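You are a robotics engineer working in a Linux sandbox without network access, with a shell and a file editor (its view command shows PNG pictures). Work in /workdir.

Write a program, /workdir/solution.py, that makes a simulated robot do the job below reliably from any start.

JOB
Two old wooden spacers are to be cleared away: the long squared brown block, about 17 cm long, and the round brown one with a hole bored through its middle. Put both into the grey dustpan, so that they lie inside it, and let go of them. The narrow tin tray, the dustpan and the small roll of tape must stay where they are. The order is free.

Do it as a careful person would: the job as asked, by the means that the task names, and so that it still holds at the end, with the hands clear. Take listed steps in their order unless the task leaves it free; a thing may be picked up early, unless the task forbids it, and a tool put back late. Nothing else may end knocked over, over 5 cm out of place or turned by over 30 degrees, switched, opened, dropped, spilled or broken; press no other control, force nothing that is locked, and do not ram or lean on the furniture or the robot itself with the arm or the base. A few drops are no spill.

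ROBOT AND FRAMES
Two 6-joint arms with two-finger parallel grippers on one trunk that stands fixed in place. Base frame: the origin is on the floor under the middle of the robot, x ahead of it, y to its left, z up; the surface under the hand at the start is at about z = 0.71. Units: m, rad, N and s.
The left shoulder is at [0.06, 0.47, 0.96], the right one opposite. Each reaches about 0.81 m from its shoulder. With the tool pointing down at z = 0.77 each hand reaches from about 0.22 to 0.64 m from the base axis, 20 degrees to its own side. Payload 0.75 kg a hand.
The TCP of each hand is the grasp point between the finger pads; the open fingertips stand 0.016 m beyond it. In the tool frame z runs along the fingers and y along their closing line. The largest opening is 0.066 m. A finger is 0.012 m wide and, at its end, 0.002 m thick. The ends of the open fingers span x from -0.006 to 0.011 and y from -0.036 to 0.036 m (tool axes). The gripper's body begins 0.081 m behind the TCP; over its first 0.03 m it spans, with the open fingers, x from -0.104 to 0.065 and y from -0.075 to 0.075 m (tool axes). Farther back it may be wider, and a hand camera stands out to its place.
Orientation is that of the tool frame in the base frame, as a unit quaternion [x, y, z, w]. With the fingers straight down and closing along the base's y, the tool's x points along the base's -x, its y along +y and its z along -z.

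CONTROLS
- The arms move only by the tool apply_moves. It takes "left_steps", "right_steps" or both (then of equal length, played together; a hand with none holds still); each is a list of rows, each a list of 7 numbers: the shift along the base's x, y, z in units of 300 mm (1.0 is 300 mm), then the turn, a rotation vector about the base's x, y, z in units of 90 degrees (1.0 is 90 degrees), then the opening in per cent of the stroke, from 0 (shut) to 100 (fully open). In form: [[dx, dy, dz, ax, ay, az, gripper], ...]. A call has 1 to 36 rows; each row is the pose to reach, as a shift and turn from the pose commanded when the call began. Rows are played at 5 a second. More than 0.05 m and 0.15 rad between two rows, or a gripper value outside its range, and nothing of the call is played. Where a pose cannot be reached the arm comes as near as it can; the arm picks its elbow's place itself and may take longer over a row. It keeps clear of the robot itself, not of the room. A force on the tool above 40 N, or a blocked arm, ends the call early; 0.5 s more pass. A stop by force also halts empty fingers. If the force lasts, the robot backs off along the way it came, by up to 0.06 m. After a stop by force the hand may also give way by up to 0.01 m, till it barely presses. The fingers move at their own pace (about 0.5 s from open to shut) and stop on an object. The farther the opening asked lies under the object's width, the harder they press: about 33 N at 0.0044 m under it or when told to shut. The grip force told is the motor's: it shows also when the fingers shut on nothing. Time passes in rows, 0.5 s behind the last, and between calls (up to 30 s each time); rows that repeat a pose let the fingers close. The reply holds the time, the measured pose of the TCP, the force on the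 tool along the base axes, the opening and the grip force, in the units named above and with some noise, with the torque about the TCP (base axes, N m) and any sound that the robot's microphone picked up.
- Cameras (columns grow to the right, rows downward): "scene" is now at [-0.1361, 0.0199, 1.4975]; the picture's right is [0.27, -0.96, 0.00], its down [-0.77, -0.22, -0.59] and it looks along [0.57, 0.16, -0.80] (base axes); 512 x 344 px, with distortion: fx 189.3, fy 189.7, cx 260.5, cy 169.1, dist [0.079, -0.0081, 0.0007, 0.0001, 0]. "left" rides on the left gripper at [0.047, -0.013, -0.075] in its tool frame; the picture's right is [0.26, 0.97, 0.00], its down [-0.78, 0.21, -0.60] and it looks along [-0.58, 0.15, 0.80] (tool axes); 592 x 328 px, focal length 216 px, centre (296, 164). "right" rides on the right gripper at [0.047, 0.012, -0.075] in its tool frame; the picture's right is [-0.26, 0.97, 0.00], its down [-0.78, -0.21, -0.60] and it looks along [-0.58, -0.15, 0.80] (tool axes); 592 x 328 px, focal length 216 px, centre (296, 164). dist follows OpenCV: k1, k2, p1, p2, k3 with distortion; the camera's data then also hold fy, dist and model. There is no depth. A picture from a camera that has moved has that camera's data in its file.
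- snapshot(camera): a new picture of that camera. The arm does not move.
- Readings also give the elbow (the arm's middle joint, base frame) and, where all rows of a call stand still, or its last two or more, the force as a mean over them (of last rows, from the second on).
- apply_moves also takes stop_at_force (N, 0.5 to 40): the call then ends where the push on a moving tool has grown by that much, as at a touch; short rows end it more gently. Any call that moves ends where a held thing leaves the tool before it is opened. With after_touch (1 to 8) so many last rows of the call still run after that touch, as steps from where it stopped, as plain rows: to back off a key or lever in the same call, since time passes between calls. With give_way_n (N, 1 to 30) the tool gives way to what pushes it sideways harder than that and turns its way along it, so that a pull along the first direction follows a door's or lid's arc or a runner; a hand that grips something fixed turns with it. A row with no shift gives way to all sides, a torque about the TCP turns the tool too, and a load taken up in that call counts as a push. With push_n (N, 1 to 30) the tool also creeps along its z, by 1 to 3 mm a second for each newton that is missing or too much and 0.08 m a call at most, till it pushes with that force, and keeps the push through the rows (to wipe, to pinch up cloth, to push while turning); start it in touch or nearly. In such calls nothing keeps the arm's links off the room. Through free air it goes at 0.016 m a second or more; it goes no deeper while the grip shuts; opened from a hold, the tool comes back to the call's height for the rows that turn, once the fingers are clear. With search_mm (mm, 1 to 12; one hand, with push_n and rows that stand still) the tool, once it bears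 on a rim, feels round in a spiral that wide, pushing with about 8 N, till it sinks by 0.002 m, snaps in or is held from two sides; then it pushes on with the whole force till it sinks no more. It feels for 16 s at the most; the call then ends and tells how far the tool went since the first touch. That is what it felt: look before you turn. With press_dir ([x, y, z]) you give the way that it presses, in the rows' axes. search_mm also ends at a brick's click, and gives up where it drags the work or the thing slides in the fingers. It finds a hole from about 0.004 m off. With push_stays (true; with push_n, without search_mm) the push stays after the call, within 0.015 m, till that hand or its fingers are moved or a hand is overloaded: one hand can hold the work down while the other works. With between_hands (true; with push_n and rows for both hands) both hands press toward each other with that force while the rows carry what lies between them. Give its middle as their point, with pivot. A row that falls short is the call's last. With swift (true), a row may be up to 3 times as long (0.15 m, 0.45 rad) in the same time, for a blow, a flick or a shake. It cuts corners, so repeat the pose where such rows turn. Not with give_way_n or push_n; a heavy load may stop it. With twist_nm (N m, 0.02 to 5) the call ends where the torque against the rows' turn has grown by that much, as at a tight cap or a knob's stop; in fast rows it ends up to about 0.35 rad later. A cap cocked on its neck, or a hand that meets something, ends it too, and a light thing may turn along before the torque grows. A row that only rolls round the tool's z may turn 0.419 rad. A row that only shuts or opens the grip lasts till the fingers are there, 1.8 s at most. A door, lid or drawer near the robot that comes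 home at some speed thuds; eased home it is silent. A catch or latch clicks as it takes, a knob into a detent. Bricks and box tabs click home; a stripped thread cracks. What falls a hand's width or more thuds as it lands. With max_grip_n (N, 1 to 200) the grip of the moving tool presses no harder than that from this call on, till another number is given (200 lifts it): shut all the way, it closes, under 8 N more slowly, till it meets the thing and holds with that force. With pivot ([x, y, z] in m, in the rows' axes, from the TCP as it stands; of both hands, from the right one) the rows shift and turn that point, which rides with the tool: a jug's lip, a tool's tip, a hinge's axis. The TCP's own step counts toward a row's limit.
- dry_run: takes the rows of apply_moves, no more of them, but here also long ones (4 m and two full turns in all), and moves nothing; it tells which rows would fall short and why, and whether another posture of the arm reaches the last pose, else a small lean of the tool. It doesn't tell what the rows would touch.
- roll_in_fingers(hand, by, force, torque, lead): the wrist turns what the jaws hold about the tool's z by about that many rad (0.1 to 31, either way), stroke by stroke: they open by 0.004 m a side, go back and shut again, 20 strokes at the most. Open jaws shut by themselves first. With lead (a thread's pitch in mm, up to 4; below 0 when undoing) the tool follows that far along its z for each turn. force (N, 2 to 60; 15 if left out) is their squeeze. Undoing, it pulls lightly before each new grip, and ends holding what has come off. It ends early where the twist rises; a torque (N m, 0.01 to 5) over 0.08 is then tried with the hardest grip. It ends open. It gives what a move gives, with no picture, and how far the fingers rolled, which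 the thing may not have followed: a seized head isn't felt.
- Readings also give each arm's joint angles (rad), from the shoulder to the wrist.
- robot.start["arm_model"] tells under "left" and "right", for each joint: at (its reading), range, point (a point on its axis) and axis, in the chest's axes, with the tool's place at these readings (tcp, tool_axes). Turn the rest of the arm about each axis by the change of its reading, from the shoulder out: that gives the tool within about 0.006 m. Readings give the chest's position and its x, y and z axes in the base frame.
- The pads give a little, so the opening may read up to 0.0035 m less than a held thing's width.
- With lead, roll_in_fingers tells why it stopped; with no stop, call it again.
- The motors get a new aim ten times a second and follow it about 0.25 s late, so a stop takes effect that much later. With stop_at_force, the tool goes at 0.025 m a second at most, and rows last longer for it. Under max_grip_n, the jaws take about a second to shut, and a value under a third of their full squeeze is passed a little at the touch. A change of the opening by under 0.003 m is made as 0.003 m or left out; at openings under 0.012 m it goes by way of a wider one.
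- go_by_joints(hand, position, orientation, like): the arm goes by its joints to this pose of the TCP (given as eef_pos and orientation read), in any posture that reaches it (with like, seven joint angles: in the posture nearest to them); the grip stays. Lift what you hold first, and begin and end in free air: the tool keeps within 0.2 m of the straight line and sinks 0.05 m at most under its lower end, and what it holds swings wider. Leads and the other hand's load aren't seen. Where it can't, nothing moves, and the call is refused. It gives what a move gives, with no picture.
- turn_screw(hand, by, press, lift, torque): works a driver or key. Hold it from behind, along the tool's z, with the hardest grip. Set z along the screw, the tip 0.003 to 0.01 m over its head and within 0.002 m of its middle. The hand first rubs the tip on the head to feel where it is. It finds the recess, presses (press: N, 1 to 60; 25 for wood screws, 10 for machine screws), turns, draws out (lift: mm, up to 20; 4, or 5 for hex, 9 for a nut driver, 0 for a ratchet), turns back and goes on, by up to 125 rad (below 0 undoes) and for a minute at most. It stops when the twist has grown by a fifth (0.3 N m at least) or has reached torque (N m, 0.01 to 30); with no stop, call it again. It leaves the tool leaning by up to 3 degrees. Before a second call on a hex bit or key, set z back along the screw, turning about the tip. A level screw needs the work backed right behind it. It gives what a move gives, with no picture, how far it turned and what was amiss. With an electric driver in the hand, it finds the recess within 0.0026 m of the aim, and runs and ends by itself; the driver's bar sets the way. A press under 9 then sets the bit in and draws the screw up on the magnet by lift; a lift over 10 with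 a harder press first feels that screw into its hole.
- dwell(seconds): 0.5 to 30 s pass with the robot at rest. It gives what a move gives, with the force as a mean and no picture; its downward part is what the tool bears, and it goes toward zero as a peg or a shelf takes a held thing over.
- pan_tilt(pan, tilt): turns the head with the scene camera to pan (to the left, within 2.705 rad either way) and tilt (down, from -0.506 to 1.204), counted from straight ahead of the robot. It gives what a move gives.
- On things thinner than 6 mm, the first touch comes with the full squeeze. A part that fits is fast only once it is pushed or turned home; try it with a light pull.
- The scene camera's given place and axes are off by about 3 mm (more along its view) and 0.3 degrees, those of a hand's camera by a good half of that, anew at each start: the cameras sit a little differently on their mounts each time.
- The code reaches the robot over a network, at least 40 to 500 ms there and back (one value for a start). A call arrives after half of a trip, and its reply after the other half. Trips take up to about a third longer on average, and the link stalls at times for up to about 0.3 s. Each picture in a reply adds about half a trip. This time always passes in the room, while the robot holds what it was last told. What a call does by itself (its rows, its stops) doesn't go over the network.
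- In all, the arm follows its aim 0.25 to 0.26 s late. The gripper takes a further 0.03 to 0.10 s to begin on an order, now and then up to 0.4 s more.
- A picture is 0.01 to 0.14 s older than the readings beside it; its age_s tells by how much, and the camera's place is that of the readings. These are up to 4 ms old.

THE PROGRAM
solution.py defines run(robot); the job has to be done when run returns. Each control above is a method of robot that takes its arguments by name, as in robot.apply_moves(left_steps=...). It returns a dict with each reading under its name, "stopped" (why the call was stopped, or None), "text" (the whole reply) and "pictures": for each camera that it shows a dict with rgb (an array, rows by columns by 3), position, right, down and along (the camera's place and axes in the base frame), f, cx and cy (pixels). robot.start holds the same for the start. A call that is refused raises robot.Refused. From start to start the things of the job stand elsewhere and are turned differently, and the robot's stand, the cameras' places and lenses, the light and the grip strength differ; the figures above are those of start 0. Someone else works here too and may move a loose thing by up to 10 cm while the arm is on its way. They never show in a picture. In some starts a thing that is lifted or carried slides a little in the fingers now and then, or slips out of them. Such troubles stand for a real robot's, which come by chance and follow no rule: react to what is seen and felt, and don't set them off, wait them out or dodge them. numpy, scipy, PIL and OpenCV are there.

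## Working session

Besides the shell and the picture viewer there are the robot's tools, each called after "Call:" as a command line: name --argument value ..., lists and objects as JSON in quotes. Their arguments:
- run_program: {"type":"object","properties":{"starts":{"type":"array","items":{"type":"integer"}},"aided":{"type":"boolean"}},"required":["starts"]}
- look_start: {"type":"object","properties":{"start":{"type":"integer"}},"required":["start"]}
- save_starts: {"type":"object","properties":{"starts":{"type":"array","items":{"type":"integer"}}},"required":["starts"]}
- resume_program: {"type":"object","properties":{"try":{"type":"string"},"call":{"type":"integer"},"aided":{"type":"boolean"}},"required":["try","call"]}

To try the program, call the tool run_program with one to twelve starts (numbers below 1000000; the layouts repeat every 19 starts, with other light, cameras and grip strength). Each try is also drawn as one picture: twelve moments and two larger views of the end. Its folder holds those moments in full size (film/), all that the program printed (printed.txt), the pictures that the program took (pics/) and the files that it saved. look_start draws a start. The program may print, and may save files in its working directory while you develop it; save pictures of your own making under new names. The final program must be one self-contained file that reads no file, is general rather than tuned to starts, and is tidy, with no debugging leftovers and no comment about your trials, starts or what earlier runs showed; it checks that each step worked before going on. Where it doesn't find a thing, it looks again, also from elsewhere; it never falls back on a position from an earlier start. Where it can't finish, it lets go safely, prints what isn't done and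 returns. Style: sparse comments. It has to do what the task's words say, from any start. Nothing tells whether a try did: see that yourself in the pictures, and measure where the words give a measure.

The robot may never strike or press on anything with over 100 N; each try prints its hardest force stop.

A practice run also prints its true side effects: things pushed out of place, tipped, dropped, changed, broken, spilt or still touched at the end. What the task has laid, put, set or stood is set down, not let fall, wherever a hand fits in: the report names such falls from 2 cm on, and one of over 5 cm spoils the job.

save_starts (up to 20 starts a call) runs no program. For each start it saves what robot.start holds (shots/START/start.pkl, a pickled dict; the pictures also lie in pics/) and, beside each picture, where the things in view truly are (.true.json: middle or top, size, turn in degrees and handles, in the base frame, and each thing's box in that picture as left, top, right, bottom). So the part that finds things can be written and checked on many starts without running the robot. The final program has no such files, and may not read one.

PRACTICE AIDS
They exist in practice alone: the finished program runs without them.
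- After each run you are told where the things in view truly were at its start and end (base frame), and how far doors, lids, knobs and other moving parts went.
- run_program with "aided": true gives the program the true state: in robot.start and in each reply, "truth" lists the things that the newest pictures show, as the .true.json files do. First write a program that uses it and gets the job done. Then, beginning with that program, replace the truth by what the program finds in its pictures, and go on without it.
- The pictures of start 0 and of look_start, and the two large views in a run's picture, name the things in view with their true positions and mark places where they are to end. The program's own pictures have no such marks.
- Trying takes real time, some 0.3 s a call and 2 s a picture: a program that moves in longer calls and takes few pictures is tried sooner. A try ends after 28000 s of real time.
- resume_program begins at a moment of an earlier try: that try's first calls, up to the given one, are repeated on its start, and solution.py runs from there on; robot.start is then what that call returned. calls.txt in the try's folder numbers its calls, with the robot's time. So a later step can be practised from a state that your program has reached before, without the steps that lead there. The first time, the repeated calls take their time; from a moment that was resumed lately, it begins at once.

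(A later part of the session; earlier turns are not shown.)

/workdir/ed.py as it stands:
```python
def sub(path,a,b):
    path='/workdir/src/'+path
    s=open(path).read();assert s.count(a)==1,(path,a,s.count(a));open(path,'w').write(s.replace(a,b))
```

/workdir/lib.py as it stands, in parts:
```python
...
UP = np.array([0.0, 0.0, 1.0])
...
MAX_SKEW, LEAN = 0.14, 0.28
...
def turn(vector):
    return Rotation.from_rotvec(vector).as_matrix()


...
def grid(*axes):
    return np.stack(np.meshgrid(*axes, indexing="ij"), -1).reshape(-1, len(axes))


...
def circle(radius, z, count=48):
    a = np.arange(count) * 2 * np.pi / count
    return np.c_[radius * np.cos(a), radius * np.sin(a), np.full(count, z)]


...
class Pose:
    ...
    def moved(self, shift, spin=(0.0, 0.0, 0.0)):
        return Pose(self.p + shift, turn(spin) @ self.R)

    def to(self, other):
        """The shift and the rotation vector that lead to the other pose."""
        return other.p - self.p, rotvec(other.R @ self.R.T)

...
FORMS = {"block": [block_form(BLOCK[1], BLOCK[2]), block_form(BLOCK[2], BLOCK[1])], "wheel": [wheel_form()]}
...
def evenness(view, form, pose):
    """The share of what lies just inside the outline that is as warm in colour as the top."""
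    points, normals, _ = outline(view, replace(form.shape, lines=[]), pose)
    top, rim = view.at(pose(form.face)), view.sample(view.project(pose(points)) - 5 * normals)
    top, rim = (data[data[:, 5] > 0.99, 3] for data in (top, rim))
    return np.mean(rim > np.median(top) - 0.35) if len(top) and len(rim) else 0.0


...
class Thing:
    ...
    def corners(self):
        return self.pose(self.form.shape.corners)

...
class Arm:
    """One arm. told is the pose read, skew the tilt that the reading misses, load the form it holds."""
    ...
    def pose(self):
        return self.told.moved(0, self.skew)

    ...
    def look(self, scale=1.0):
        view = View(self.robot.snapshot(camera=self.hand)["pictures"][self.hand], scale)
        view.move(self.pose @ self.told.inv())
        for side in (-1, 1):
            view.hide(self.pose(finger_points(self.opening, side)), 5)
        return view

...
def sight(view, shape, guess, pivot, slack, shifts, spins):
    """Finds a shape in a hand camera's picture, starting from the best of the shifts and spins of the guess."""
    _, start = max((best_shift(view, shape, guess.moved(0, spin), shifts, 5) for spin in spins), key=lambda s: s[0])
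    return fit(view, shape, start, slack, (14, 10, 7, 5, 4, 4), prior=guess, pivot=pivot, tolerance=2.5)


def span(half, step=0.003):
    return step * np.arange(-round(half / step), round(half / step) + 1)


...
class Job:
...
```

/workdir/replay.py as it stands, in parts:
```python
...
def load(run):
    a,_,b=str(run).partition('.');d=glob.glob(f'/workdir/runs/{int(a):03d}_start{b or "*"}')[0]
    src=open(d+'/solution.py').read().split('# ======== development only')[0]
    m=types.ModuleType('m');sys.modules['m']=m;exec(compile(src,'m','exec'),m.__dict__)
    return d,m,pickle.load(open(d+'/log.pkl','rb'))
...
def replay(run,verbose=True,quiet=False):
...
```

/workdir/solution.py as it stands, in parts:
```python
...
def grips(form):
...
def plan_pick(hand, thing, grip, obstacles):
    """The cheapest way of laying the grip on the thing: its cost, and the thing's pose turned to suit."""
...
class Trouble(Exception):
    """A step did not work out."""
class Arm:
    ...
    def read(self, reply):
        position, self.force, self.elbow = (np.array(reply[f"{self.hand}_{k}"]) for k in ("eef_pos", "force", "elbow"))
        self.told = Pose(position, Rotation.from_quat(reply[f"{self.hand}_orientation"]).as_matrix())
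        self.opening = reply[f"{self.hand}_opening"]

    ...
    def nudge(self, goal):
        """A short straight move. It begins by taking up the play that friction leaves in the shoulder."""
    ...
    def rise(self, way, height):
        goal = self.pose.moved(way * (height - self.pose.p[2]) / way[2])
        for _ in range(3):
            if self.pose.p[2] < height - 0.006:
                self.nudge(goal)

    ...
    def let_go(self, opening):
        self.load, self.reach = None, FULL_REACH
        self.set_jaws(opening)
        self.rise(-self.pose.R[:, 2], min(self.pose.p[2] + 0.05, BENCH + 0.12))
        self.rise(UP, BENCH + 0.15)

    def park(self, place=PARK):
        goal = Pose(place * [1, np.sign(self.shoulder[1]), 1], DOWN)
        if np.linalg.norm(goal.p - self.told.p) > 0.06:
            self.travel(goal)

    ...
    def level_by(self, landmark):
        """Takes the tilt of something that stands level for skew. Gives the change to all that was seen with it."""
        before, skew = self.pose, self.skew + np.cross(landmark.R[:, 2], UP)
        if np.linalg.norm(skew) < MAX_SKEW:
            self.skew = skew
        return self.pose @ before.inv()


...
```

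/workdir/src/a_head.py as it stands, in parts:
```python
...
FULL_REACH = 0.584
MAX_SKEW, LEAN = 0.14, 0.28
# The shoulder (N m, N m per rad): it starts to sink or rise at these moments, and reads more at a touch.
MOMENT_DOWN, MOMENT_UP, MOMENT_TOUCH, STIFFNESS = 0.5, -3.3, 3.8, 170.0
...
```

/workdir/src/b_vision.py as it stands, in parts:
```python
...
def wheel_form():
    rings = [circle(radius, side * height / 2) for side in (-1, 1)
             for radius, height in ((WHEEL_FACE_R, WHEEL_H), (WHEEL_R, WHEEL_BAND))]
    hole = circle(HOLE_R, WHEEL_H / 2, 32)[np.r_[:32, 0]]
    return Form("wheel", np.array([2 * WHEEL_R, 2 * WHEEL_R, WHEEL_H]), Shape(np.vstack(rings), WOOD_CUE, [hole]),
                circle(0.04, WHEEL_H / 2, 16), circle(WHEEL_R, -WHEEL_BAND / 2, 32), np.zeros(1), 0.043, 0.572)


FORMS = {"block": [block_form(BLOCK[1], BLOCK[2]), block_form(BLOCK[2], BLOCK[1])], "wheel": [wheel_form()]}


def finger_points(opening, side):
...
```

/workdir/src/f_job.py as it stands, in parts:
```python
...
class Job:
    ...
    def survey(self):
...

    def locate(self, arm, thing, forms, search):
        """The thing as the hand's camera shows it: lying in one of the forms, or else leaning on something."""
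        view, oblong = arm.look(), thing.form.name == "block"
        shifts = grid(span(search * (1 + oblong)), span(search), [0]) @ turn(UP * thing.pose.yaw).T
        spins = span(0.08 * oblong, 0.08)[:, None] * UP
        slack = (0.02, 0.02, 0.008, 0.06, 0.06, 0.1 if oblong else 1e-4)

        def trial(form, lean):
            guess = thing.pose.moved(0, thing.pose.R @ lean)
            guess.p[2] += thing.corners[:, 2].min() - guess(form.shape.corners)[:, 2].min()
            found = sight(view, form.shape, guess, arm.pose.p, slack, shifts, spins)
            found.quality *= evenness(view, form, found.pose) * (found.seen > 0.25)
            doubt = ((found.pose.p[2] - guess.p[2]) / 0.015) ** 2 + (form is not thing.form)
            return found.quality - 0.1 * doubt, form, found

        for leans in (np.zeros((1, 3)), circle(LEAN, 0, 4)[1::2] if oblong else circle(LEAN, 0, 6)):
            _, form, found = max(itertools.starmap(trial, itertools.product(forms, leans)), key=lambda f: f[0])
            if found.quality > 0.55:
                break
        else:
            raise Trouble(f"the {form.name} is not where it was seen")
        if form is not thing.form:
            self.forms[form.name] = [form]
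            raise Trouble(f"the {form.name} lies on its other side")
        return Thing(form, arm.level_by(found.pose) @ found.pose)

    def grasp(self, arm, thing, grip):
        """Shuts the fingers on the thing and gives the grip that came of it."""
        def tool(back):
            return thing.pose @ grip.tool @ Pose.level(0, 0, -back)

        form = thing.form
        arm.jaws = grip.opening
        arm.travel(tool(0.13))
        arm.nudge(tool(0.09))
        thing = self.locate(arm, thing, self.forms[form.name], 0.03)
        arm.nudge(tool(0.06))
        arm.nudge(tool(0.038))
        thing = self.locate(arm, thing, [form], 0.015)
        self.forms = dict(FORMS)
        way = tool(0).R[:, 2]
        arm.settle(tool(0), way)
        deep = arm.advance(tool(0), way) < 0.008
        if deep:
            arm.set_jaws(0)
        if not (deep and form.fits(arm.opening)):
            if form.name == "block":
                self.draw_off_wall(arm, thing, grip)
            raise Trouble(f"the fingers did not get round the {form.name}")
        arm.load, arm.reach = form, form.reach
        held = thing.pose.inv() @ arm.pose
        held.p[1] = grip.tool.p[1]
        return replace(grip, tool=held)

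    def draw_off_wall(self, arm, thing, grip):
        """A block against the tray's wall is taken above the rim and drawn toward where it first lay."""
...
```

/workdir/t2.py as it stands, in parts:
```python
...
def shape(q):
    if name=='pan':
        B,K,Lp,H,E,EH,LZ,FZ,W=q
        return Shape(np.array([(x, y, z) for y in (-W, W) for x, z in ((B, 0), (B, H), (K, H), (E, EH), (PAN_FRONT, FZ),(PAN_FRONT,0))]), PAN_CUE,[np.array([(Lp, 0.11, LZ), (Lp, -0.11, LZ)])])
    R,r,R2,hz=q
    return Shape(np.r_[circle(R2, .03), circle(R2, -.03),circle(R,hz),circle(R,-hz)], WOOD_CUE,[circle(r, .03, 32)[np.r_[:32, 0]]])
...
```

```bash
cd /workdir && python3 replay.py 16.3 -v 2>&1 | cut -c1-200 | head -110
```

```text
   #2 scene block 428,-89,737 98 q0.84 w0.035
   #2 scene wheel 364,289,742 1 q1.00 w0.043
   #2 scene pan 479,-110 90 q0.97 s0.84
   PLAN block r c=3.3 tilt 0 off [0. 0.] lean 4 reach 0.528>0.517 bend 1.0>0.9 roll -0.9>-0.7 at [0.045 0.074]
#3 r grasp/travel at 425,-93,883 cmd 174,424,-138 got 173,420,-138 F -16,-17,-3 M 1.1 op 52.4 r 0.538 | -19,14,-119 y-4 t17 
#4 r grasp/nudge at 428,-87,847 cmd 0,4,-40 got 2,6,-36 F 4,2,5 M 2.2 op 52.4 r 0.537 | -22,8,-83 y-4 t17 
   #5 sight block q 0.47 seen 0.73 -16,16,4 rot 1,1,-11 rel -18,14,-103
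   #5 sight block q 0.80 seen 0.53 -29,-2,4 rot -1,1,-15 rel -31,-4,-110
#6 r let_go/set_jaws at 427,-87,846 cmd 0,0,0 got 0,0,-1 F 2,1,5 M 2.3 op 52.4 r 0.537 | -21,8,-82 y-4 t17 
#7 r rise/nudge at 426,-88,853 cmd 2,2,31 got -2,-2,7 F 5,4,-7 M -4.4 op 52.4 r 0.538 | -20,9,-89 y-4 t17 
#8 r rise/nudge at 426,-88,859 cmd 2,2,7 got 0,1,6 F -2,-2,-8 M -4.0 op 52.4 r 0.539 | -20,9,-95 y-4 t17 
the block lies on its other side
#9 r park/travel at 256,-514,1024 cmd -176,-432,141 got -170,-426,165 F 4,1,-4 M -1.9 op 52.4 r 0.329 | 150,434,-260 y-4 t17 
   #11 scene block 434,-91,730 99 q0.81 w0.050
   #11 scene wheel 364,289,742 1 q1.00 w0.043
   #11 scene pan 479,-110 90 q0.98 s0.85
   PLAN block r c=6.8 tilt 0 off [0.02 0.  ] lean 8 reach 0.520>0.521 bend 1.0>0.9 roll 2.2>-0.7 at [0.045 0.069]
#12 r grasp/travel at 433,-114,868 cmd 179,403,-154 got 177,399,-156 F -16,-16,-1 M 1.8 op 66.1 r 0.534 | -27,36,-104 y-4 t17 
#13 r grasp/nudge at 436,-106,836 cmd 2,4,-38 got 2,9,-32 F 4,4,5 M 2.0 op 66.1 r 0.526 | -30,26,-72 y-4 t17 
   #14 sight block q 0.73 seen 0.51 -33,12,3 rot -1,2,-17 rel -37,27,-100
#15 r grasp/nudge at 400,-98,802 cmd -36,8,-34 got -36,7,-34 F 4,4,5 M 2.1 op 66.1 r 0.510 | 6,19,-38 y-4 t17 
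#16 r grasp/nudge at 399,-98,780 cmd 0,1,-22 got -1,1,-22 F 3,4,4 M 1.9 op 66.1 r 0.509 | 7,19,-16 y-4 t17 
   #17 sight block q 0.49 seen 0.60 -1,9,6 rot -3,1,1 rel 2,29,-39
   #17 sight block q 0.45 seen 0.60 -3,3,1 rot -1,0,3 rel 0,23,-21
   #17 sight block q 1.00 seen 0.78 -6,-35,-7 rot 1,-2,1 rel -3,-14,-30
#18 r settle/nudge at 392,-126,784 cmd -5,-25,7 got -7,-29,3 F -14,-17,4 M 2.2 op 66.1 r 0.524 | 14,47,-19 y-4 t17 
#19 r settle/nudge at 393,-124,782 cmd 1,3,-1 got 1,3,-1 F -14,-17,3 M 1.8 op 66.1 r 0.526 | 13,44,-18 y-4 t17 
#20 r advance/nudge at 395,-121,777 cmd 0,-3,-10 got 2,2,-6 F 4,6,5 M 2.4 op 66.1 r 0.525 | 11,42,-13 y-4 t17 
#21 r advance/nudge at 394,-128,764 cmd -1,-8,-14 got -1,-6,-13 F 8,9,6 M 3.4 op 65.7 r 0.521 | 12,49,0 y-4 t17 
#22 r grasp/set_jaws at 394,-129,762 cmd 0,0,0 got 0,-1,-1 F -2,-1,6 M 3.3 op 34.6 r 0.520 | 10,51,2 y-7 t17 
#23 r draw_off_wall/set_jaws at 394,-129,762 cmd 0,0,0 got 0,-1,-1 F -2,-2,4 M 2.3 op 65.4 r 0.521 | 7,51,1 y-6 t17 
#24 r draw_off_wall/nudge at 391,-130,772 cmd 4,8,32 got -3,-1,10 F -3,-3,-8 M -4.2 op 65.4 r 0.521 | 9,52,-9 y-6 t17 
#25 r draw_off_wall/set_jaws at 391,-130,773 cmd 0,0,0 got 0,0,1 F 3,3,-2 M -1.0 op 35.0 r 0.521 | 8,52,-10 y-6 t17 
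#26 r draw_off_wall/set_jaws at 391,-129,775 cmd 0,0,0 got 1,1,1 F -4,-5,-6 M -3.0 op 65.7 r 0.521 | 8,51,-12 y-6 t17 
#27 r draw_off_wall/nudge at 395,-125,781 cmd 3,5,7 got 3,4,7 F 0,0,-6 M -3.2 op 65.7 r 0.525 | 4,47,-18 y-6 t17 
#28 r draw_off_wall/set_jaws at 395,-124,782 cmd 0,0,0 got 1,1,0 F 3,2,-1 M -0.6 op 34.6 r 0.525 | 7,48,-19 y-5 t17 
#29 r draw_off_wall/set_jaws at 395,-124,782 cmd 0,0,0 got 0,0,0 F 8,8,-6 M -3.3 op 65.7 r 0.525 | 7,48,-19 y-4 t17 
#30 r draw_off_wall/nudge at 393,-125,783 cmd -2,1,4 got -2,-1,1 F -3,-6,-8 M -4.2 op 65.7 r 0.526 | 9,49,-20 y-4 t17 
#31 r draw_off_wall/set_jaws at 394,-124,784 cmd 0,0,0 got 0,1,1 F 3,5,-2 M -1.0 op 34.6 r 0.526 | 8,48,-21 y-5 t17 
#32 r let_go/set_jaws at 394,-123,784 cmd 0,0,0 got 0,1,0 F 4,4,-6 M -3.0 op 65.7 r 0.526 | 7,48,-21 y-5 t16 
#33 r rise/nudge at 396,-111,828 cmd 0,13,47 got 2,12,43 F -2,-4,-9 M -4.7 op 65.7 r 0.541 | 5,36,-65 y-5 t16 
#34 r rise/nudge at 397,-109,860 cmd 0,0,32 got 1,2,32 F -2,-4,-9 M -4.4 op 65.7 r 0.547 | 4,34,-97 y-5 t16 
the fingers did not get round the block
#35 r park/travel at 251,-513,1018 cmd -147,-411,140 got -146,-403,159 F 1,1,-10 M -2.4 op 65.7 r 0.334 | 150,438,-255 y-5 t16 
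   #37 scene block 422,-85,737 96 q0.90 w0.035
   #37 scene wheel 364,289,742 1 q1.00 w0.043
   #37 scene pan 478,-113 90 q0.96 s0.84
   PLAN block r c=3.5 tilt 0 off [0. 0.] lean 4 reach 0.527>0.514 bend 1.0>0.9 roll -0.9>-0.7 at [0.045 0.074]
#38 r grasp/travel at 419,-90,884 cmd 168,428,-135 got 168,423,-134 F -17,-18,-3 M 1.6 op 51.7 r 0.536 | -18,15,-121 y-5 t16 
#39 r grasp/nudge at 422,-83,846 cmd 0,5,-41 got 3,7,-38 F 1,1,4 M 1.8 op 51.7 r 0.536 | -21,8,-83 y-5 t16 
   #40 sight block q 0.58 seen 0.72 -16,17,3 rot 1,1,-10 rel -19,15,-103
   #40 sight block q 0.77 seen 0.56 -27,6,4 rot -1,1,-14 rel -30,4,-110
#41 r let_go/set_jaws at 422,-83,846 cmd 0,0,0 got 0,0,-1 F 0,0,4 M 2.2 op 51.7 r 0.536 | -21,8,-83 y-5 t16 
#42 r rise/nudge at 418,-85,852 cmd 2,2,32 got -4,-2,6 F -3,-4,-9 M -4.4 op 51.7 r 0.536 | -17,10,-89 y-5 t16 
#43 r rise/nudge at 422,-82,860 cmd 4,2,8 got 3,4,8 F -3,-3,-9 M -4.1 op 51.7 r 0.539 | -21,7,-97 y-5 t16 
the block lies on its other side
#44 r park/travel at 254,-514,1023 cmd -172,-438,140 got -168,-433,163 F 3,1,-7 M -2.0 op 51.7 r 0.327 | 147,439,-260 y-5 t16 
   #46 scene block 427,-87,730 96 q0.79 w0.050
   #46 scene wheel 364,289,742 1 q1.00 w0.043
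   #46 scene pan 478,-113 90 q0.94 s0.84
   PLAN block r c=7.4 tilt 0 off [0.02 0.  ] lean 8 reach 0.516>0.518 bend 1.0>0.9 roll 2.2>-0.7 at [0.045 0.069]
#47 r grasp/travel at 425,-111,870 cmd 172,408,-153 got 171,404,-153 F -16,-18,-2 M 1.8 op 65.7 r 0.531 | -24,36,-107 y-5 t16 
#48 r grasp/nudge at 427,-103,833 cmd 0,5,-40 got 2,8,-36 F 3,3,5 M 2.1 op 65.7 r 0.522 | -26,28,-70 y-5 t16 
   #49 sight block q 0.72 seen 0.52 -30,7,2 rot -1,1,-16 rel -34,24,-98
#50 r grasp/nudge at 392,-97,803 cmd -35,6,-31 got -35,6,-30 F 6,6,4 M 1.4 op 65.7 r 0.506 | 9,22,-40 y-5 t16 
#51 r grasp/nudge at 392,-98,781 cmd 0,-1,-23 got 0,-1,-22 F 4,4,4 M 2.1 op 65.7 r 0.504 | 9,23,-18 y-5 t16 
   #52 sight block q 0.57 seen 0.60 0,7,6 rot -4,1,0 rel 3,27,-40
#53 r settle/nudge at 389,-91,777 cmd 1,10,0 got -3,7,-4 F -14,-18,3 M 1.8 op 65.7 r 0.522 | 12,16,-14 y-5 t16 
#54 r settle/nudge at 393,-88,776 cmd 4,3,0 got 4,3,-1 F -15,-17,2 M 1.6 op 65.7 r 0.527 | 8,13,-13 y-5 t16 
#55 r advance/nudge at 394,-85,766 cmd 0,0,-13 got 1,2,-10 F 0,1,4 M 2.1 op 65.7 r 0.527 | 7,10,-3 y-5 t16 
#56 r advance/nudge at 396,-85,756 cmd -1,-3,-16 got 1,0,-10 F 2,2,8 M 4.4 op 65.4 r 0.526 | 5,10,7 y-5 t16 
#57 r advance/nudge at 396,-86,755 cmd -3,-3,-6 got 0,-1,-1 F 7,6,11 M 6.0 op 65.4 r 0.525 | 4,11,8 y-5 t16 
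#58 r grasp/set_jaws at 393,-89,748 cmd 0,0,0 got -3,-3,-7 F 6,7,8 M 4.2 op 33.4 r 0.525 | 5,14,15 y-6 t16 
#59 r draw_off_wall/set_jaws at 393,-90,747 cmd 0,0,0 got 0,-1,-1 F 4,3,5 M 2.7 op 65.7 r 0.525 | -1,16,15 y-6 t16 
#60 r draw_off_wall/nudge at 391,-91,761 cmd 4,7,38 got -3,-1,14 F 6,6,-7 M -3.9 op 66.1 r 0.524 | 0,17,1 y-6 t16 
#61 r draw_off_wall/set_jaws at 390,-90,762 cmd 0,0,0 got 0,1,1 F 11,13,-2 M -1.2 op 35.0 r 0.524 | 5,18,0 y-5 t16 
#62 r draw_off_wall/set_jaws at 390,-91,763 cmd 0,0,0 got -1,-1,1 F 2,2,-7 M -3.6 op 66.1 r 0.524 | 4,18,-1 y-6 t16 
#63 r draw_off_wall/nudge at 392,-89,767 cmd 3,3,8 got 2,2,4 F -3,-4,-8 M -4.2 op 66.1 r 0.525 | 2,16,-5 y-6 t16 
#64 r draw_off_wall/set_jaws at 392,-89,768 cmd 0,0,0 got 0,1,1 F -4,-6,-1 M -0.6 op 35.0 r 0.526 | 4,16,-5 y-5 t16 
#65 r draw_off_wall/set_jaws at 392,-88,769 cmd 0,0,0 got 0,1,1 F 0,0,-6 M -2.9 op 65.7 r 0.525 | 4,16,-7 y-6 t16 
#66 r draw_off_wall/nudge at 394,-87,776 cmd 1,0,7 got 2,1,7 F 5,5,-6 M -3.5 op 65.7 r 0.526 | 2,15,-13 y-6 t16 
#67 r draw_off_wall/set_jaws at 394,-86,776 cmd 0,0,0 got 0,0,1 F 7,8,-1 M -0.7 op 35.0 r 0.526 | 4,14,-14 y-5 t16 
#68 r let_go/set_jaws at 394,-86,777 cmd 0,0,0 got 0,1,0 F 7,8,-6 M -3.2 op 65.7 r 0.526 | 3,14,-15 y-5 t16 
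#69 r rise/nudge at 395,-86,824 cmd 0,0,50 got 0,0,47 F 0,-1,-8 M -4.3 op 65.7 r 0.531 | 2,14,-62 y-5 t16 
#70 r rise/nudge at 395,-85,859 cmd 0,0,36 got 1,1,35 F -2,-4,-9 M -4.4 op 65.7 r 0.537 | 2,13,-97 y-5 t16 
the fingers did not get round the block
#71 r park/travel at 254,-511,1020 cmd -145,-435,141 got -141,-426,161 F 1,1,-8 M -2.1 op 65.7 r 0.337 | 143,439,-258 y-5 t16 
   #73 scene block 417,-81,737 97 q0.85 w0.035
   #73 scene wheel 364,289,742 1 q1.00 w0.043
   #73 scene pan 470,-115 89 q0.97 s0.84
   PLAN block r c=3.2 tilt 0 off [0. 0.] lean 4 reach 0.527>0.509 bend 1.0>0.9 roll -0.9>-0.7 at [0.045 0.074]
#74 r grasp/travel at 414,-88,884 cmd 161,430,-137 got 160,423,-136 F -14,-16,-1 M 2.2 op 51.7 r 0.535 | -17,16,-122 y-5 t16 
#75 r grasp/nudge at 416,-78,846 cmd 1,7,-42 got 2,10,-38 F 3,2,5 M 2.5 op 51.7 r 0.534 | -19,6,-84 y-5 t16 
   #76 sight block q 0.76 seen 0.72 -17,18,4 rot 1,1,-13 rel -18,14,-102
   #76 sight block q 0.73 seen 0.58 -26,6,1 rot 0,1,-14 rel -27,2,-113
#77 r grasp/nudge at 400,-66,817 cmd -18,12,-29 got -16,11,-29 F 4,4,6 M 2.6 op 51.7 r 0.527 | -3,-5,-55 y-5 t16 
#78 r grasp/nudge at 398,-66,795 cmd -2,1,-22 got -3,1,-22 F 3,3,4 M 2.2 op 51.7 r 0.525 | -1,-6,-33 y-5 t16 
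   #79 sight block q 0.65 seen 0.73 0,-6,3 rot -1,0,4 rel 1,-6,-48
#80 r settle/nudge at 397,-68,793 cmd 1,-5,0 got -1,-2,-2 F 0,2,4 M 2.0 op 51.7 r 0.525 | 0,-4,-31 y-5 t16 
#81 r settle/nudge at 398,-71,793 cmd 2,-2,0 got 1,-3,-1 F -5,-4,2 M 1.5 op 51.7 r 0.525 | -1,-1,-31 y-5 t16 
#82 r advance/nudge at 398,-72,784 cmd 1,0,-11 got 0,-1,-9 F -3,-2,4 M 2.0 op 51.7 r 0.525 | -1,-1,-21 y-5 t16 
#83 r advance/nudge at 400,-70,772 cmd 1,1,-12 got 2,2,-11 F 2,3,4 M 2.0 op 51.7 r 0.524 | -3,-2,-10 y-5 t16 
#84 r advance/nudge at 400,-70,761 cmd -2,-1,-12 got 0,-1,-11 F 4,5,4 M 2.2 op 51.7 r 0.523 | -3,-2,1 y-5 t16 
#85 r grasp/set_jaws at 399,-71,760 cmd 0,0,0 got -1,-1,-1 F -9,-10,3 M 1.8 op 35.0 r 0.522 | 3,0,2 y-3 t16 
#86 r rise/nudge at 395,-76,825 cmd 2,3,93 got -4,-5,64 F -2,-2,-11 M -5.7 op 35.0 r 0.526 | 3,0,1 y-3 t17 
#87 r rise/nudge at 398,-71,838 cmd 4,5,13 got 4,5,13 F -3,-2,-10 M -5.1 op 35.0 r 0.529 | 3,0,1 y-3 t16 
   #88 sight block q 0.34 seen 0.35 3,0,-1 rot 0,1,0 rel 3,0,12
#89 r hover/travel at 400,-43,853 cmd -2,27,9 got 1,28,15 F 0,-2,-5 M -2.7 op 35.0 r 0.536 | 3,0,1 y-2 t13 
   #90 sight block q 0.27 seen 0.37 -3,0,-4 rot 0,-3,0 rel -3,0,9
#91 r place/nudge at 399,-40,835 cmd -5,-3,-39 got 0,2,-17 F 4,4,4 M 1.9 op 35.0 r 0.532 | 3,-1,1 y-2 t12 
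```

View /workdir/pics/a.png

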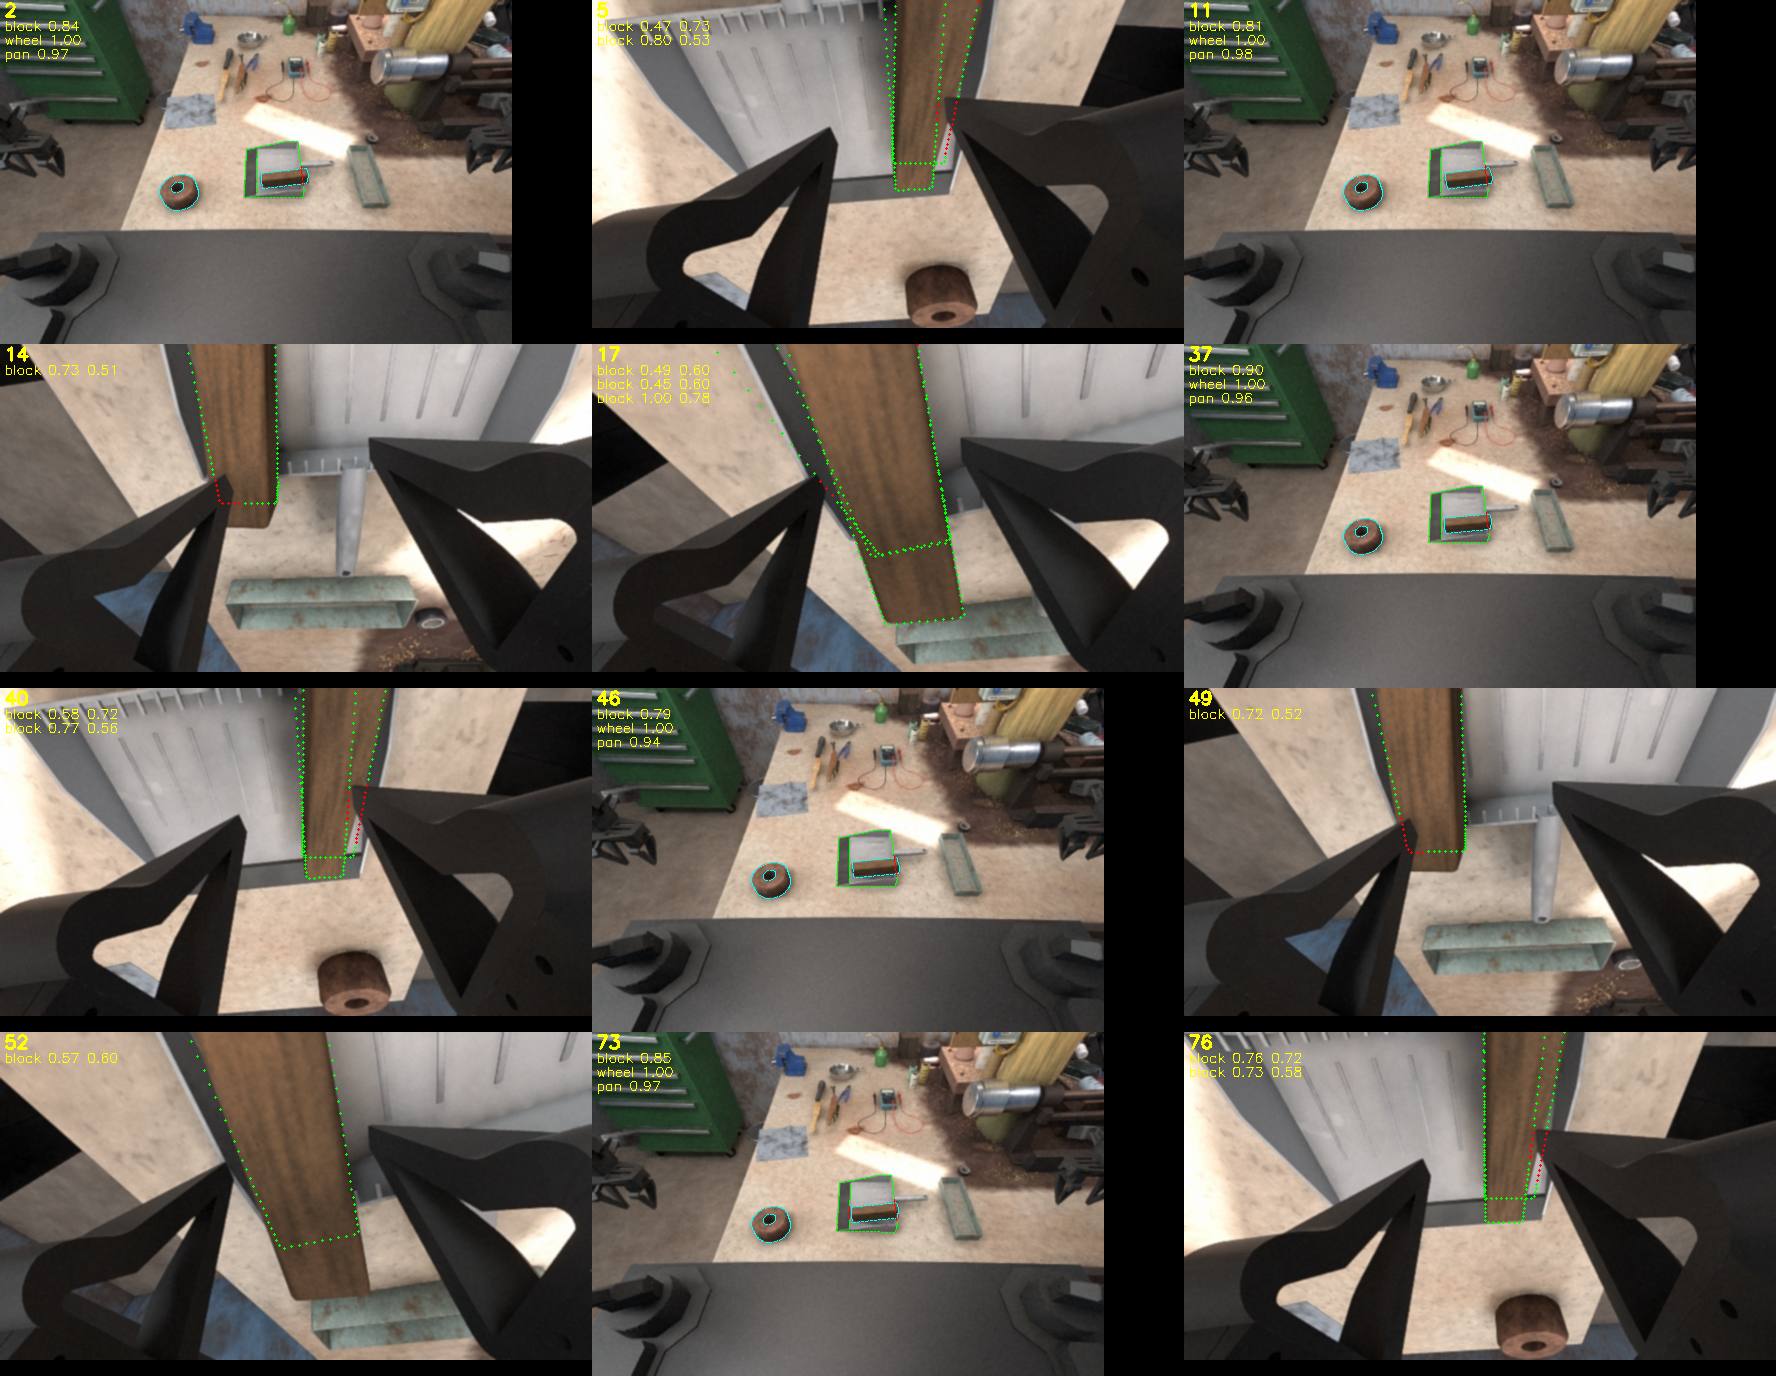

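```bash
cd /workdir && cat > t17.py <<'E'
"""collects locate cases from logged runs"""
import replay as rp,glob,pickle,sys,io,contextlib,numpy as np
from multiprocessing import Pool
def one(run):
    cases=[];load=rp.load
    def load2(r):
        d,m,(start,log)=load(r);loc=m.Job.locate
        def loc2(s,arm,thing,forms,search):
            i=s.robot.i
            if i<len(log):
                T=[t for t in log[i][2].get('truth',[]) if ('wheel' if thing.form.name=='wheel' else 'offcut') in t['name']]
                cases.append(dict(run=run,i=i+1,hand=arm.hand,told=(arm.told.p,arm.told.R),skew=arm.skew.copy(),opening=arm.opening,pic=log[i][2]['pictures'][arm.hand],name=thing.form.name,width=thing.form.width,pose=(thing.pose.p,thing.pose.R),forms=[f.width for f in forms],search=search,truth=T and T[0]))
            return loc(s,arm,thing,forms,search)
        m.Job.locate=loc2;return d,m,(start,log)
    rp.load=load2
    try:
        with contextlib.redirect_stdout(io.StringIO()): rp.replay(run,False,True)
    except Exception as e: print(run,'ERR',repr(e))
    rp.load=load
    return cases
if __name__=='__main__':
    runs=['%d.%s'%(int(a),g.split('start')[1]) for a in sys.argv[2:] for g in sorted(glob.glob('runs/%03d_start*'%int(a)))]
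    C=sum(Pool(2).map(one,runs,1),[]);pickle.dump(C,open(sys.argv[1],'wb'));print(len(C))
E
time python3 t17.py l1.pkl 13 14 15 16
```

```text
274
real	4m26.460s
user	8m38.835s
sys	0m1.018s
```

```bash
cd /workdir && cat > t18.py <<'E'
from lib import *
import pickle,sys
from multiprocessing import Pool
np.set_printoptions(precision=2,suppress=True,linewidth=220)
C=pickle.load(open('l1.pkl','rb'))
def setup(c):
    class R:
        def snapshot(s,camera): return {'pictures':{camera:c['pic']}}
    a=Arm.__new__(Arm);a.robot=R();a.hand=c['hand'];a.told=Pose(*c['told']);a.skew=c['skew'].copy();a.opening=c['opening']
    F=FORMS[c['name']];f=[x for x in F if x.width==c['width']][0]
    return a,Thing(f,Pose(*c['pose'])),F
def one(c):
    arm,thing,forms=setup(c);search=c['search']
    view, oblong = arm.look(), thing.form.name == "block"
    shifts = grid(span(search * (1 + oblong)), span(search), [0]) @ turn(UP * thing.pose.yaw).T
    spins = span(0.08 * oblong, 0.08)[:, None] * UP
    slack = (0.02, 0.02, 0.008, 0.06, 0.06, 0.1 if oblong else 1e-4)
    out=[]
    for form in forms:
      for lean in np.r_[np.zeros((1, 3)), circle(LEAN, 0, 4)[1::2] if oblong else circle(LEAN, 0, 6)]:
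        guess = thing.pose.moved(0, thing.pose.R @ lean)
        guess.p[2] += thing.corners[:, 2].min() - guess(form.shape.corners)[:, 2].min()
        found = sight(view, form.shape, guess, arm.pose.p, slack, shifts, spins)
        found.quality *= evenness(view, form, found.pose) * (found.seen > 0.25)
        out.append((found.quality,found.seen,(found.pose.p[2] - guess.p[2])*1000,np.degrees(np.arccos(found.pose.R[2,2])),np.linalg.norm(guess.to(found.pose)[1][:2]),*(found.pose.p-arm.pose.p)*1000))
    return np.array(out)
if __name__=='__main__':
    C=[c for c in C if c['search']>0.02]
    O=Pool(2).map(one,C);pickle.dump(O,open('o1.pkl','wb'))
    for c,o in zip(C,O):
        sc=o[:,0]-0.1*(o[:,2]/15)**2;t=c['truth'] and c['truth']['tilt']
        k=0 if c['width']<.045 else 3
        if t>5 or np.delete(sc,k).max()>sc[k]-0.02: print(c['run'],c['i'],c['name'],'tilt',t,'q',o[:,0],'dz',o[:,2].round(),'tilt',o[:,3].round())
E
time python3 t18.py
```

```text
13.3 7 block tilt 0 q [1.   0.68 0.83 0.99 0.3  0.47] dz [-1. -6.  6.  3. -3.  3.] tilt [ 1. 15. 14.  1. 15. 15.]
13.3 40 block tilt 17 q [0.25 0.26 0.15 0.17 0.82 0.3 ] dz [ 3.  3. -1.  4. -5.  2.] tilt [ 2. 14. 15.  3. 16. 16.]
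13.3 49 block tilt 17 q [0.23 0.21 0.16 0.17 0.82 0.23] dz [ 3.  3. -2.  5. -5.  2.] tilt [ 2. 14. 15.  3. 16. 16.]
13.3 57 block tilt 17 q [0.21 0.29 0.18 0.13 0.82 0.24] dz [ 3.  3. -0.  4. -5.  2.] tilt [ 2. 14. 15.  3. 16. 16.]
13.3 66 block tilt 17 q [0.28 0.29 0.17 0.16 0.81 0.28] dz [ 4.  3. -3.  6. -5.  2.] tilt [ 2. 14. 15.  3. 16. 16.]
13.3 75 block tilt 17 q [0.22 0.45 0.17 0.17 0.82 0.23] dz [ 3.  4. -2.  4. -6.  2.] tilt [ 2. 15. 15.  3. 16. 16.]
13.3 83 block tilt 17 q [0.26 0.31 0.13 0.14 0.84 0.22] dz [ 3.  3. -4.  4. -5.  2.] tilt [ 2. 14. 15.  3. 16. 16.]
13.3 91 block tilt 17 q [0.23 0.27 0.11 0.13 0.82 0.27] dz [ 4.  4. -2.  4. -5.  2.] tilt [ 2. 14. 15.  3. 16. 16.]
13.3 99 block tilt 17 q [0.25 0.27 0.09 0.15 0.82 0.22] dz [ 4.  4. -2.  5. -5.  3.] tilt [ 2. 15. 15.  3. 16. 16.]
13.3 107 block tilt 17 q [0.21 0.35 0.13 0.2  0.8  0.22] dz [ 3.  5. -2.  4. -4.  2.] tilt [ 2. 15. 15.  3. 17. 16.]
13.3 116 block tilt 17 q [0.25 0.44 0.15 0.13 0.82 0.18] dz [ 3.  4. -1.  4. -5.  1.] tilt [ 2. 15. 15.  3. 16. 16.]
13.3 124 block tilt 17 q [0.24 0.35 0.17 0.15 0.84 0.24] dz [ 4.  4. -2.  4. -5.  2.] tilt [ 2. 15. 15.  3. 16. 16.]
13.3 133 block tilt 17 q [0.21 0.25 0.15 0.18 0.82 0.23] dz [ 3.  3. -1.  6. -5.  2.] tilt [ 2. 15. 15.  3. 16. 16.]
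13.3 141 block tilt 17 q [0.22 0.45 0.13 0.13 0.8  0.24] dz [ 3.  4. -2.  4. -4.  2.] tilt [ 2. 15. 15.  3. 17. 16.]
13.3 149 block tilt 17 q [0.21 0.25 0.36 0.15 0.81 0.24] dz [ 3.  3. -3.  4. -5.  2.] tilt [ 2. 15. 15.  3. 16. 16.]
13.3 158 block tilt 17 q [0.25 0.36 0.17 0.16 0.82 0.23] dz [ 3.  3. -2.  6. -5.  1.] tilt [ 2. 15. 15.  3. 16. 16.]
13.3 167 block tilt 17 q [0.23 0.22 0.19 0.18 0.82 0.27] dz [ 3.  3. -2.  6. -5.  1.] tilt [ 2. 14. 15.  3. 17. 16.]
13.3 175 block tilt 17 q [0.22 0.43 0.16 0.12 0.8  0.25] dz [ 3.  5. -1.  4. -5.  1.] tilt [ 2. 15. 15.  3. 16. 16.]
13.3 183 block tilt 17 q [0.24 0.36 0.2  0.17 0.82 0.21] dz [ 3.  4. -1.  5. -5.  1.] tilt [ 2. 15. 15.  2. 16. 16.]
13.3 191 block tilt 17 q [0.22 0.43 0.17 0.17 0.81 0.23] dz [ 2.  5. -1.  5. -5.  2.] tilt [ 2. 15. 15.  3. 17. 16.]
14.3 7 block tilt 0 q [1.   0.6  0.87 1.   0.32 0.49] dz [-2. -0.  6.  2. -5.  3.] tilt [ 1. 17. 14.  2. 14. 15.]
14.33 39 wheel tilt 0 q [0.15 0.08 0.22 0.17 0.41 0.14 0.28] dz [-1.  4.  6.  2.  8.  5.  6.] tilt [ 1. 15. 17. 16. 14. 16. 17.]
14.9 108 wheel tilt 10 q [0.89 0.44 0.43 0.94 0.71 0.58 0.35] dz [  3.   1.  -8. -10. -10. -11.  -2.] tilt [ 8. 14. 14. 13. 12. 13. 16.]
16.3 5 block tilt 17 q [0.41 0.42 0.52 0.73 0.79 0.49] dz [ 4.  1.  0.  4. -8. -3.] tilt [ 1. 15. 16.  1. 16. 16.]
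16.3 14 block tilt 17 q [0.54 0.69 1.   0.73 0.59 0.11] dz [-0.  1. -2.  3. -1. -3.] tilt [ 2. 17. 16.  2. 16. 16.]
16.3 40 block tilt 16 q [0.54 0.44 0.57 0.7  0.4  0.66] dz [ 3.  1.  4.  4. -4. -4.] tilt [ 1. 15. 16.  1. 16. 16.]
16.3 49 block tilt 16 q [0.53 0.65 1.   0.72 0.57 0.09] dz [ 1.  0. -2.  2. -2. -1.] tilt [ 0. 17. 16.  2. 16. 16.]
16.3 76 block tilt 16 q [0.76 0.48 0.57 0.63 0.33 0.63] dz [ 4.  1.  3.  1. -4. -4.] tilt [ 1. 15. 16.  1. 17. 16.]
real	0m17.296s
user	0m33.252s
sys	0m0.344s
```

```bash
cd /workdir && sed -i 's|found = sight(view, form.shape, guess, arm.pose.p, slack, shifts, spins)|found = sight(view, form.shape, guess, arm.pose.p, slack, shifts, span((0.24 if lean.any() else 0.08) * oblong, 0.08)[:, None] * UP)|; s|out.append((found.quality,found.seen,|out.append((found.quality,found.seen,|' t18.py && sed -i 's|if t>5 or np.delete(sc,k).max()>sc\[k\]-0.02|if (t>5 or np.delete(sc,k).max()>sc[k]-0.1) and not (c["run"]=="13.3" and c["i"]>70)|' t18.py && time python3 t18.py
```

```text
13.15 7 block tilt 0 q [1.   0.85 0.63 0.91 0.8  0.71] dz [  1. -10. -14.   4.   7.   3.] tilt [ 0. 14. 16.  1. 16. 16.]
13.3 7 block tilt 0 q [1.   0.68 0.83 0.99 0.3  0.47] dz [-1. -6.  6.  3. -3.  3.] tilt [ 1. 15. 14.  1. 15. 15.]
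13.3 40 block tilt 17 q [0.25 1.   0.19 0.17 0.81 0.58] dz [ 3.  3. -2.  4. -6. -0.] tilt [ 2. 16. 15.  3. 16. 16.]
13.3 49 block tilt 17 q [0.23 1.   0.21 0.17 0.83 0.68] dz [ 3.  3. -2.  5. -6. -0.] tilt [ 2. 16. 15.  3. 16. 16.]
13.3 57 block tilt 17 q [0.21 0.99 0.19 0.13 0.82 0.72] dz [ 3.  3. -2.  4. -7.  1.] tilt [ 2. 16. 15.  3. 16. 15.]
13.3 66 block tilt 17 q [0.28 1.   0.19 0.16 0.84 0.64] dz [ 4.  3. -2.  6. -7. -0.] tilt [ 2. 16. 15.  3. 15. 16.]
14.25 7 block tilt 0 q [1.   0.72 0.98 0.45 0.39 0.77] dz [  5.  -0. -14.  -3.  -2.  -0.] tilt [ 2. 13. 12.  0. 14. 15.]
14.3 7 block tilt 0 q [1.   0.6  0.87 1.   0.32 0.49] dz [-2. -0.  6.  2. -5.  3.] tilt [ 1. 17. 14.  2. 14. 15.]
14.33 39 wheel tilt 0 q [0.15 0.08 0.22 0.17 0.41 0.14 0.28] dz [-1.  4.  6.  2.  8.  5.  6.] tilt [ 1. 15. 17. 16. 14. 16. 17.]
14.9 108 wheel tilt 10 q [0.89 0.44 0.43 0.94 0.71 0.58 0.35] dz [  3.   1.  -8. -10. -10. -11.  -2.] tilt [ 8. 14. 14. 13. 12. 13. 16.]
16.3 5 block tilt 17 q [0.41 1.   0.5  0.73 0.53 0.65] dz [ 4.  1. -1.  4. -5. -2.] tilt [ 1. 16. 16.  1. 16. 16.]
16.3 14 block tilt 17 q [0.54 0.64 1.   0.73 0.58 0.69] dz [ -0.   2.  -2.   3.  -1. -14.] tilt [ 2. 15. 16.  2. 16. 17.]
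16.3 40 block tilt 16 q [0.54 0.99 0.57 0.7  0.46 0.64] dz [ 3.  1.  3.  4. -6. -2.] tilt [ 1. 16. 16.  1. 16. 16.]
16.3 49 block tilt 16 q [0.53 0.66 1.   0.72 0.57 0.71] dz [  1.   2.  -2.   2.  -2. -14.] tilt [ 0. 15. 16.  2. 16. 17.]
16.3 76 block tilt 16 q [0.76 1.   0.58 0.63 0.28 0.63] dz [ 4.  0.  3.  1. -3. -4.] tilt [ 1. 15. 16.  1. 16. 16.]
real	0m20.609s
user	0m39.709s
sys	0m0.380s
```

```bash
cd /workdir && python3 - <<'E'
from ed import sub
s=open('src/f_job.py').read()
a=s.index('    def locate(');b=s.index('    def grasp(')
s=s[:a]+'''    def locate(self, arm, thing, forms, leans, search):
        """The thing as the hand's camera shows it, in the likeliest of these forms and leans."""
        view, oblong, fits = arm.look(), thing.form.name == "block", []
        shifts = grid(span(search * (1 + oblong)), span(search), [0]) @ turn(UP * thing.pose.yaw).T
        slack = (0.02, 0.02, 0.008, 0.06, 0.06, 0.1 if oblong else 1e-4)
        for form, lean in itertools.product(forms, [np.zeros(3), *leans]):
            guess = thing.pose.moved(0, thing.pose.R @ lean)
            guess.p[2] += thing.corners[:, 2].min() - guess(form.shape.corners)[:, 2].min()
            spins = span((0.24 if lean.any() else 0.08) * oblong, 0.08)[:, None] * UP
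            found = sight(view, form.shape, guess, arm.pose.p, slack, shifts, spins)
            found.quality *= evenness(view, form, found.pose)
            doubt = ((found.pose.p[2] - guess.p[2]) / 0.015) ** 2 + (form is not thing.form) + 1.5 * lean.any()
            fits.append((found.quality - 0.1 * doubt, form, found))
        _, form, found = max(fits, key=lambda f: f[0])
        if found.quality < 0.55 or found.seen < 0.25:
            raise Trouble(f"the {form.name} is not where it was seen")
        if form is not thing.form:
            self.forms[form.name] = [form]
            raise Trouble(f"the {form.name} lies on its other side")
        return Thing(form, arm.level_by(found.pose) @ found.pose)

'''+s[b:]
open('src/f_job.py','w').write(s)
sub('f_job.py','self.locate(arm, thing, self.forms[form.name], 0.03)','self.locate(arm, thing, self.forms[form.name], LEANS[form.name], 0.03)')
sub('f_job.py','self.locate(arm, thing, [form], 0.015)','self.locate(arm, thing, [form], [], 0.015)')
sub('a_head.py','MAX_SKEW, LEAN = 0.14, 0.28\n','MAX_SKEW = 0.14\n')
sub('b_vision.py','''"wheel": [wheel_form()]}
''','''"wheel": [wheel_form()]}
LEANS = {"block": grid([0], (-0.28, 0.28), [0]), "wheel": circle(0.3, 0, 6)}
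''')
sub('f_job.py','''        if not (deep and form.fits(arm.opening)):
            if form.name == "block":
                self.draw_off_wall(arm, thing, grip)
''','''        if not (deep and form.fits(arm.opening)):
            if others := [other for other in FORMS[form.name] if deep and other.fits(arm.opening)]:
                self.forms[form.name] = others
            elif form.name == "block":
                self.draw_off_wall(arm, thing, grip)
''')
E
cat > mess.py <<'E'


# ---- disturbance for testing: drops the first load in an awkward way
def _mess(robot):
    job = Job(robot); job.survey()
    kind, dx, dy, dz, spin = MESS[hash_start(robot) % len(MESS)] if isinstance(MESS, list) else MESS
    print('MESS', kind, dx, dy, dz, spin)
    thing = job.things[kind]; hand = 'right' if kind == 'block' else 'left'; arm = job.arms[hand]
    grip = min(grips(thing.form), key=lambda g: g.cost)
    _, pose = plan_pick(hand, thing, grip, [job.pan]); thing = Thing(thing.form, pose)
    try:
        job.grasp(arm, thing, grip); arm.rise(UP, arm.pose.p[2] + 0.07)
        arm.nudge(arm.pose.moved([dx, dy, 0], spin)); arm.nudge(arm.pose.moved([0, 0, dz - 0.07]))
    except Trouble as t: print('mess', t)
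    arm.let_go(0.066); arm.park(); job.arms['left'].park()
    r = robot.snapshot(camera='scene')
    print('MESSED', [(t['name'][-6:], np.round(t['centre'], 3).tolist(), t['yaw'], t['tilt']) for t in r['truth'] if 'wood' in t['name']])
    return robot.dwell(seconds=0.5)
def hash_start(robot):
    return int(abs(robot.start['left_eef_pos'][0]) * 1e4)
_run2 = run
def run(robot):
    r = _mess(robot)
    class P:
        Refused = robot.Refused; start = r
        def __getattr__(s, n): return getattr(robot, n)
    _run2(P())
E
sh build.sh; cat mess.py >> solution.py; cat >> solution.py <<'E'
MESS = [('block', 0, 0, 0.04, [0.95, 0, 0]), ('block', 0, 0.012, 0.045, [0.9, 0, 0]), ('block', 0, 0.02, 0.045, [0, 0, 0.5]), ('block', 0.075, 0, 0.045, [0, 0, 0]),
        ('block', 0, 0.04, 0.045, [0, 0, 0]), ('block', 0, -0.015, 0.04, [-0.6, 0, 0])]
E
python3 - <<'E'
import pickle
for s in range(19):
    print(s,int(abs(pickle.load(open(f'shots/{s}/start.pkl','rb'))['left_eef_pos'][0])*1e4)%6,end='; ')
E
```

```text
0 2; 1 0; 2 5; 3 1; 4 4; 5 0; 6 2; 7 1; 8 3; 9 2; 10 4; 11 0; 12 5; 13 3; 14 4; 15 5; 16 1; 17 0; 18 4; 
```

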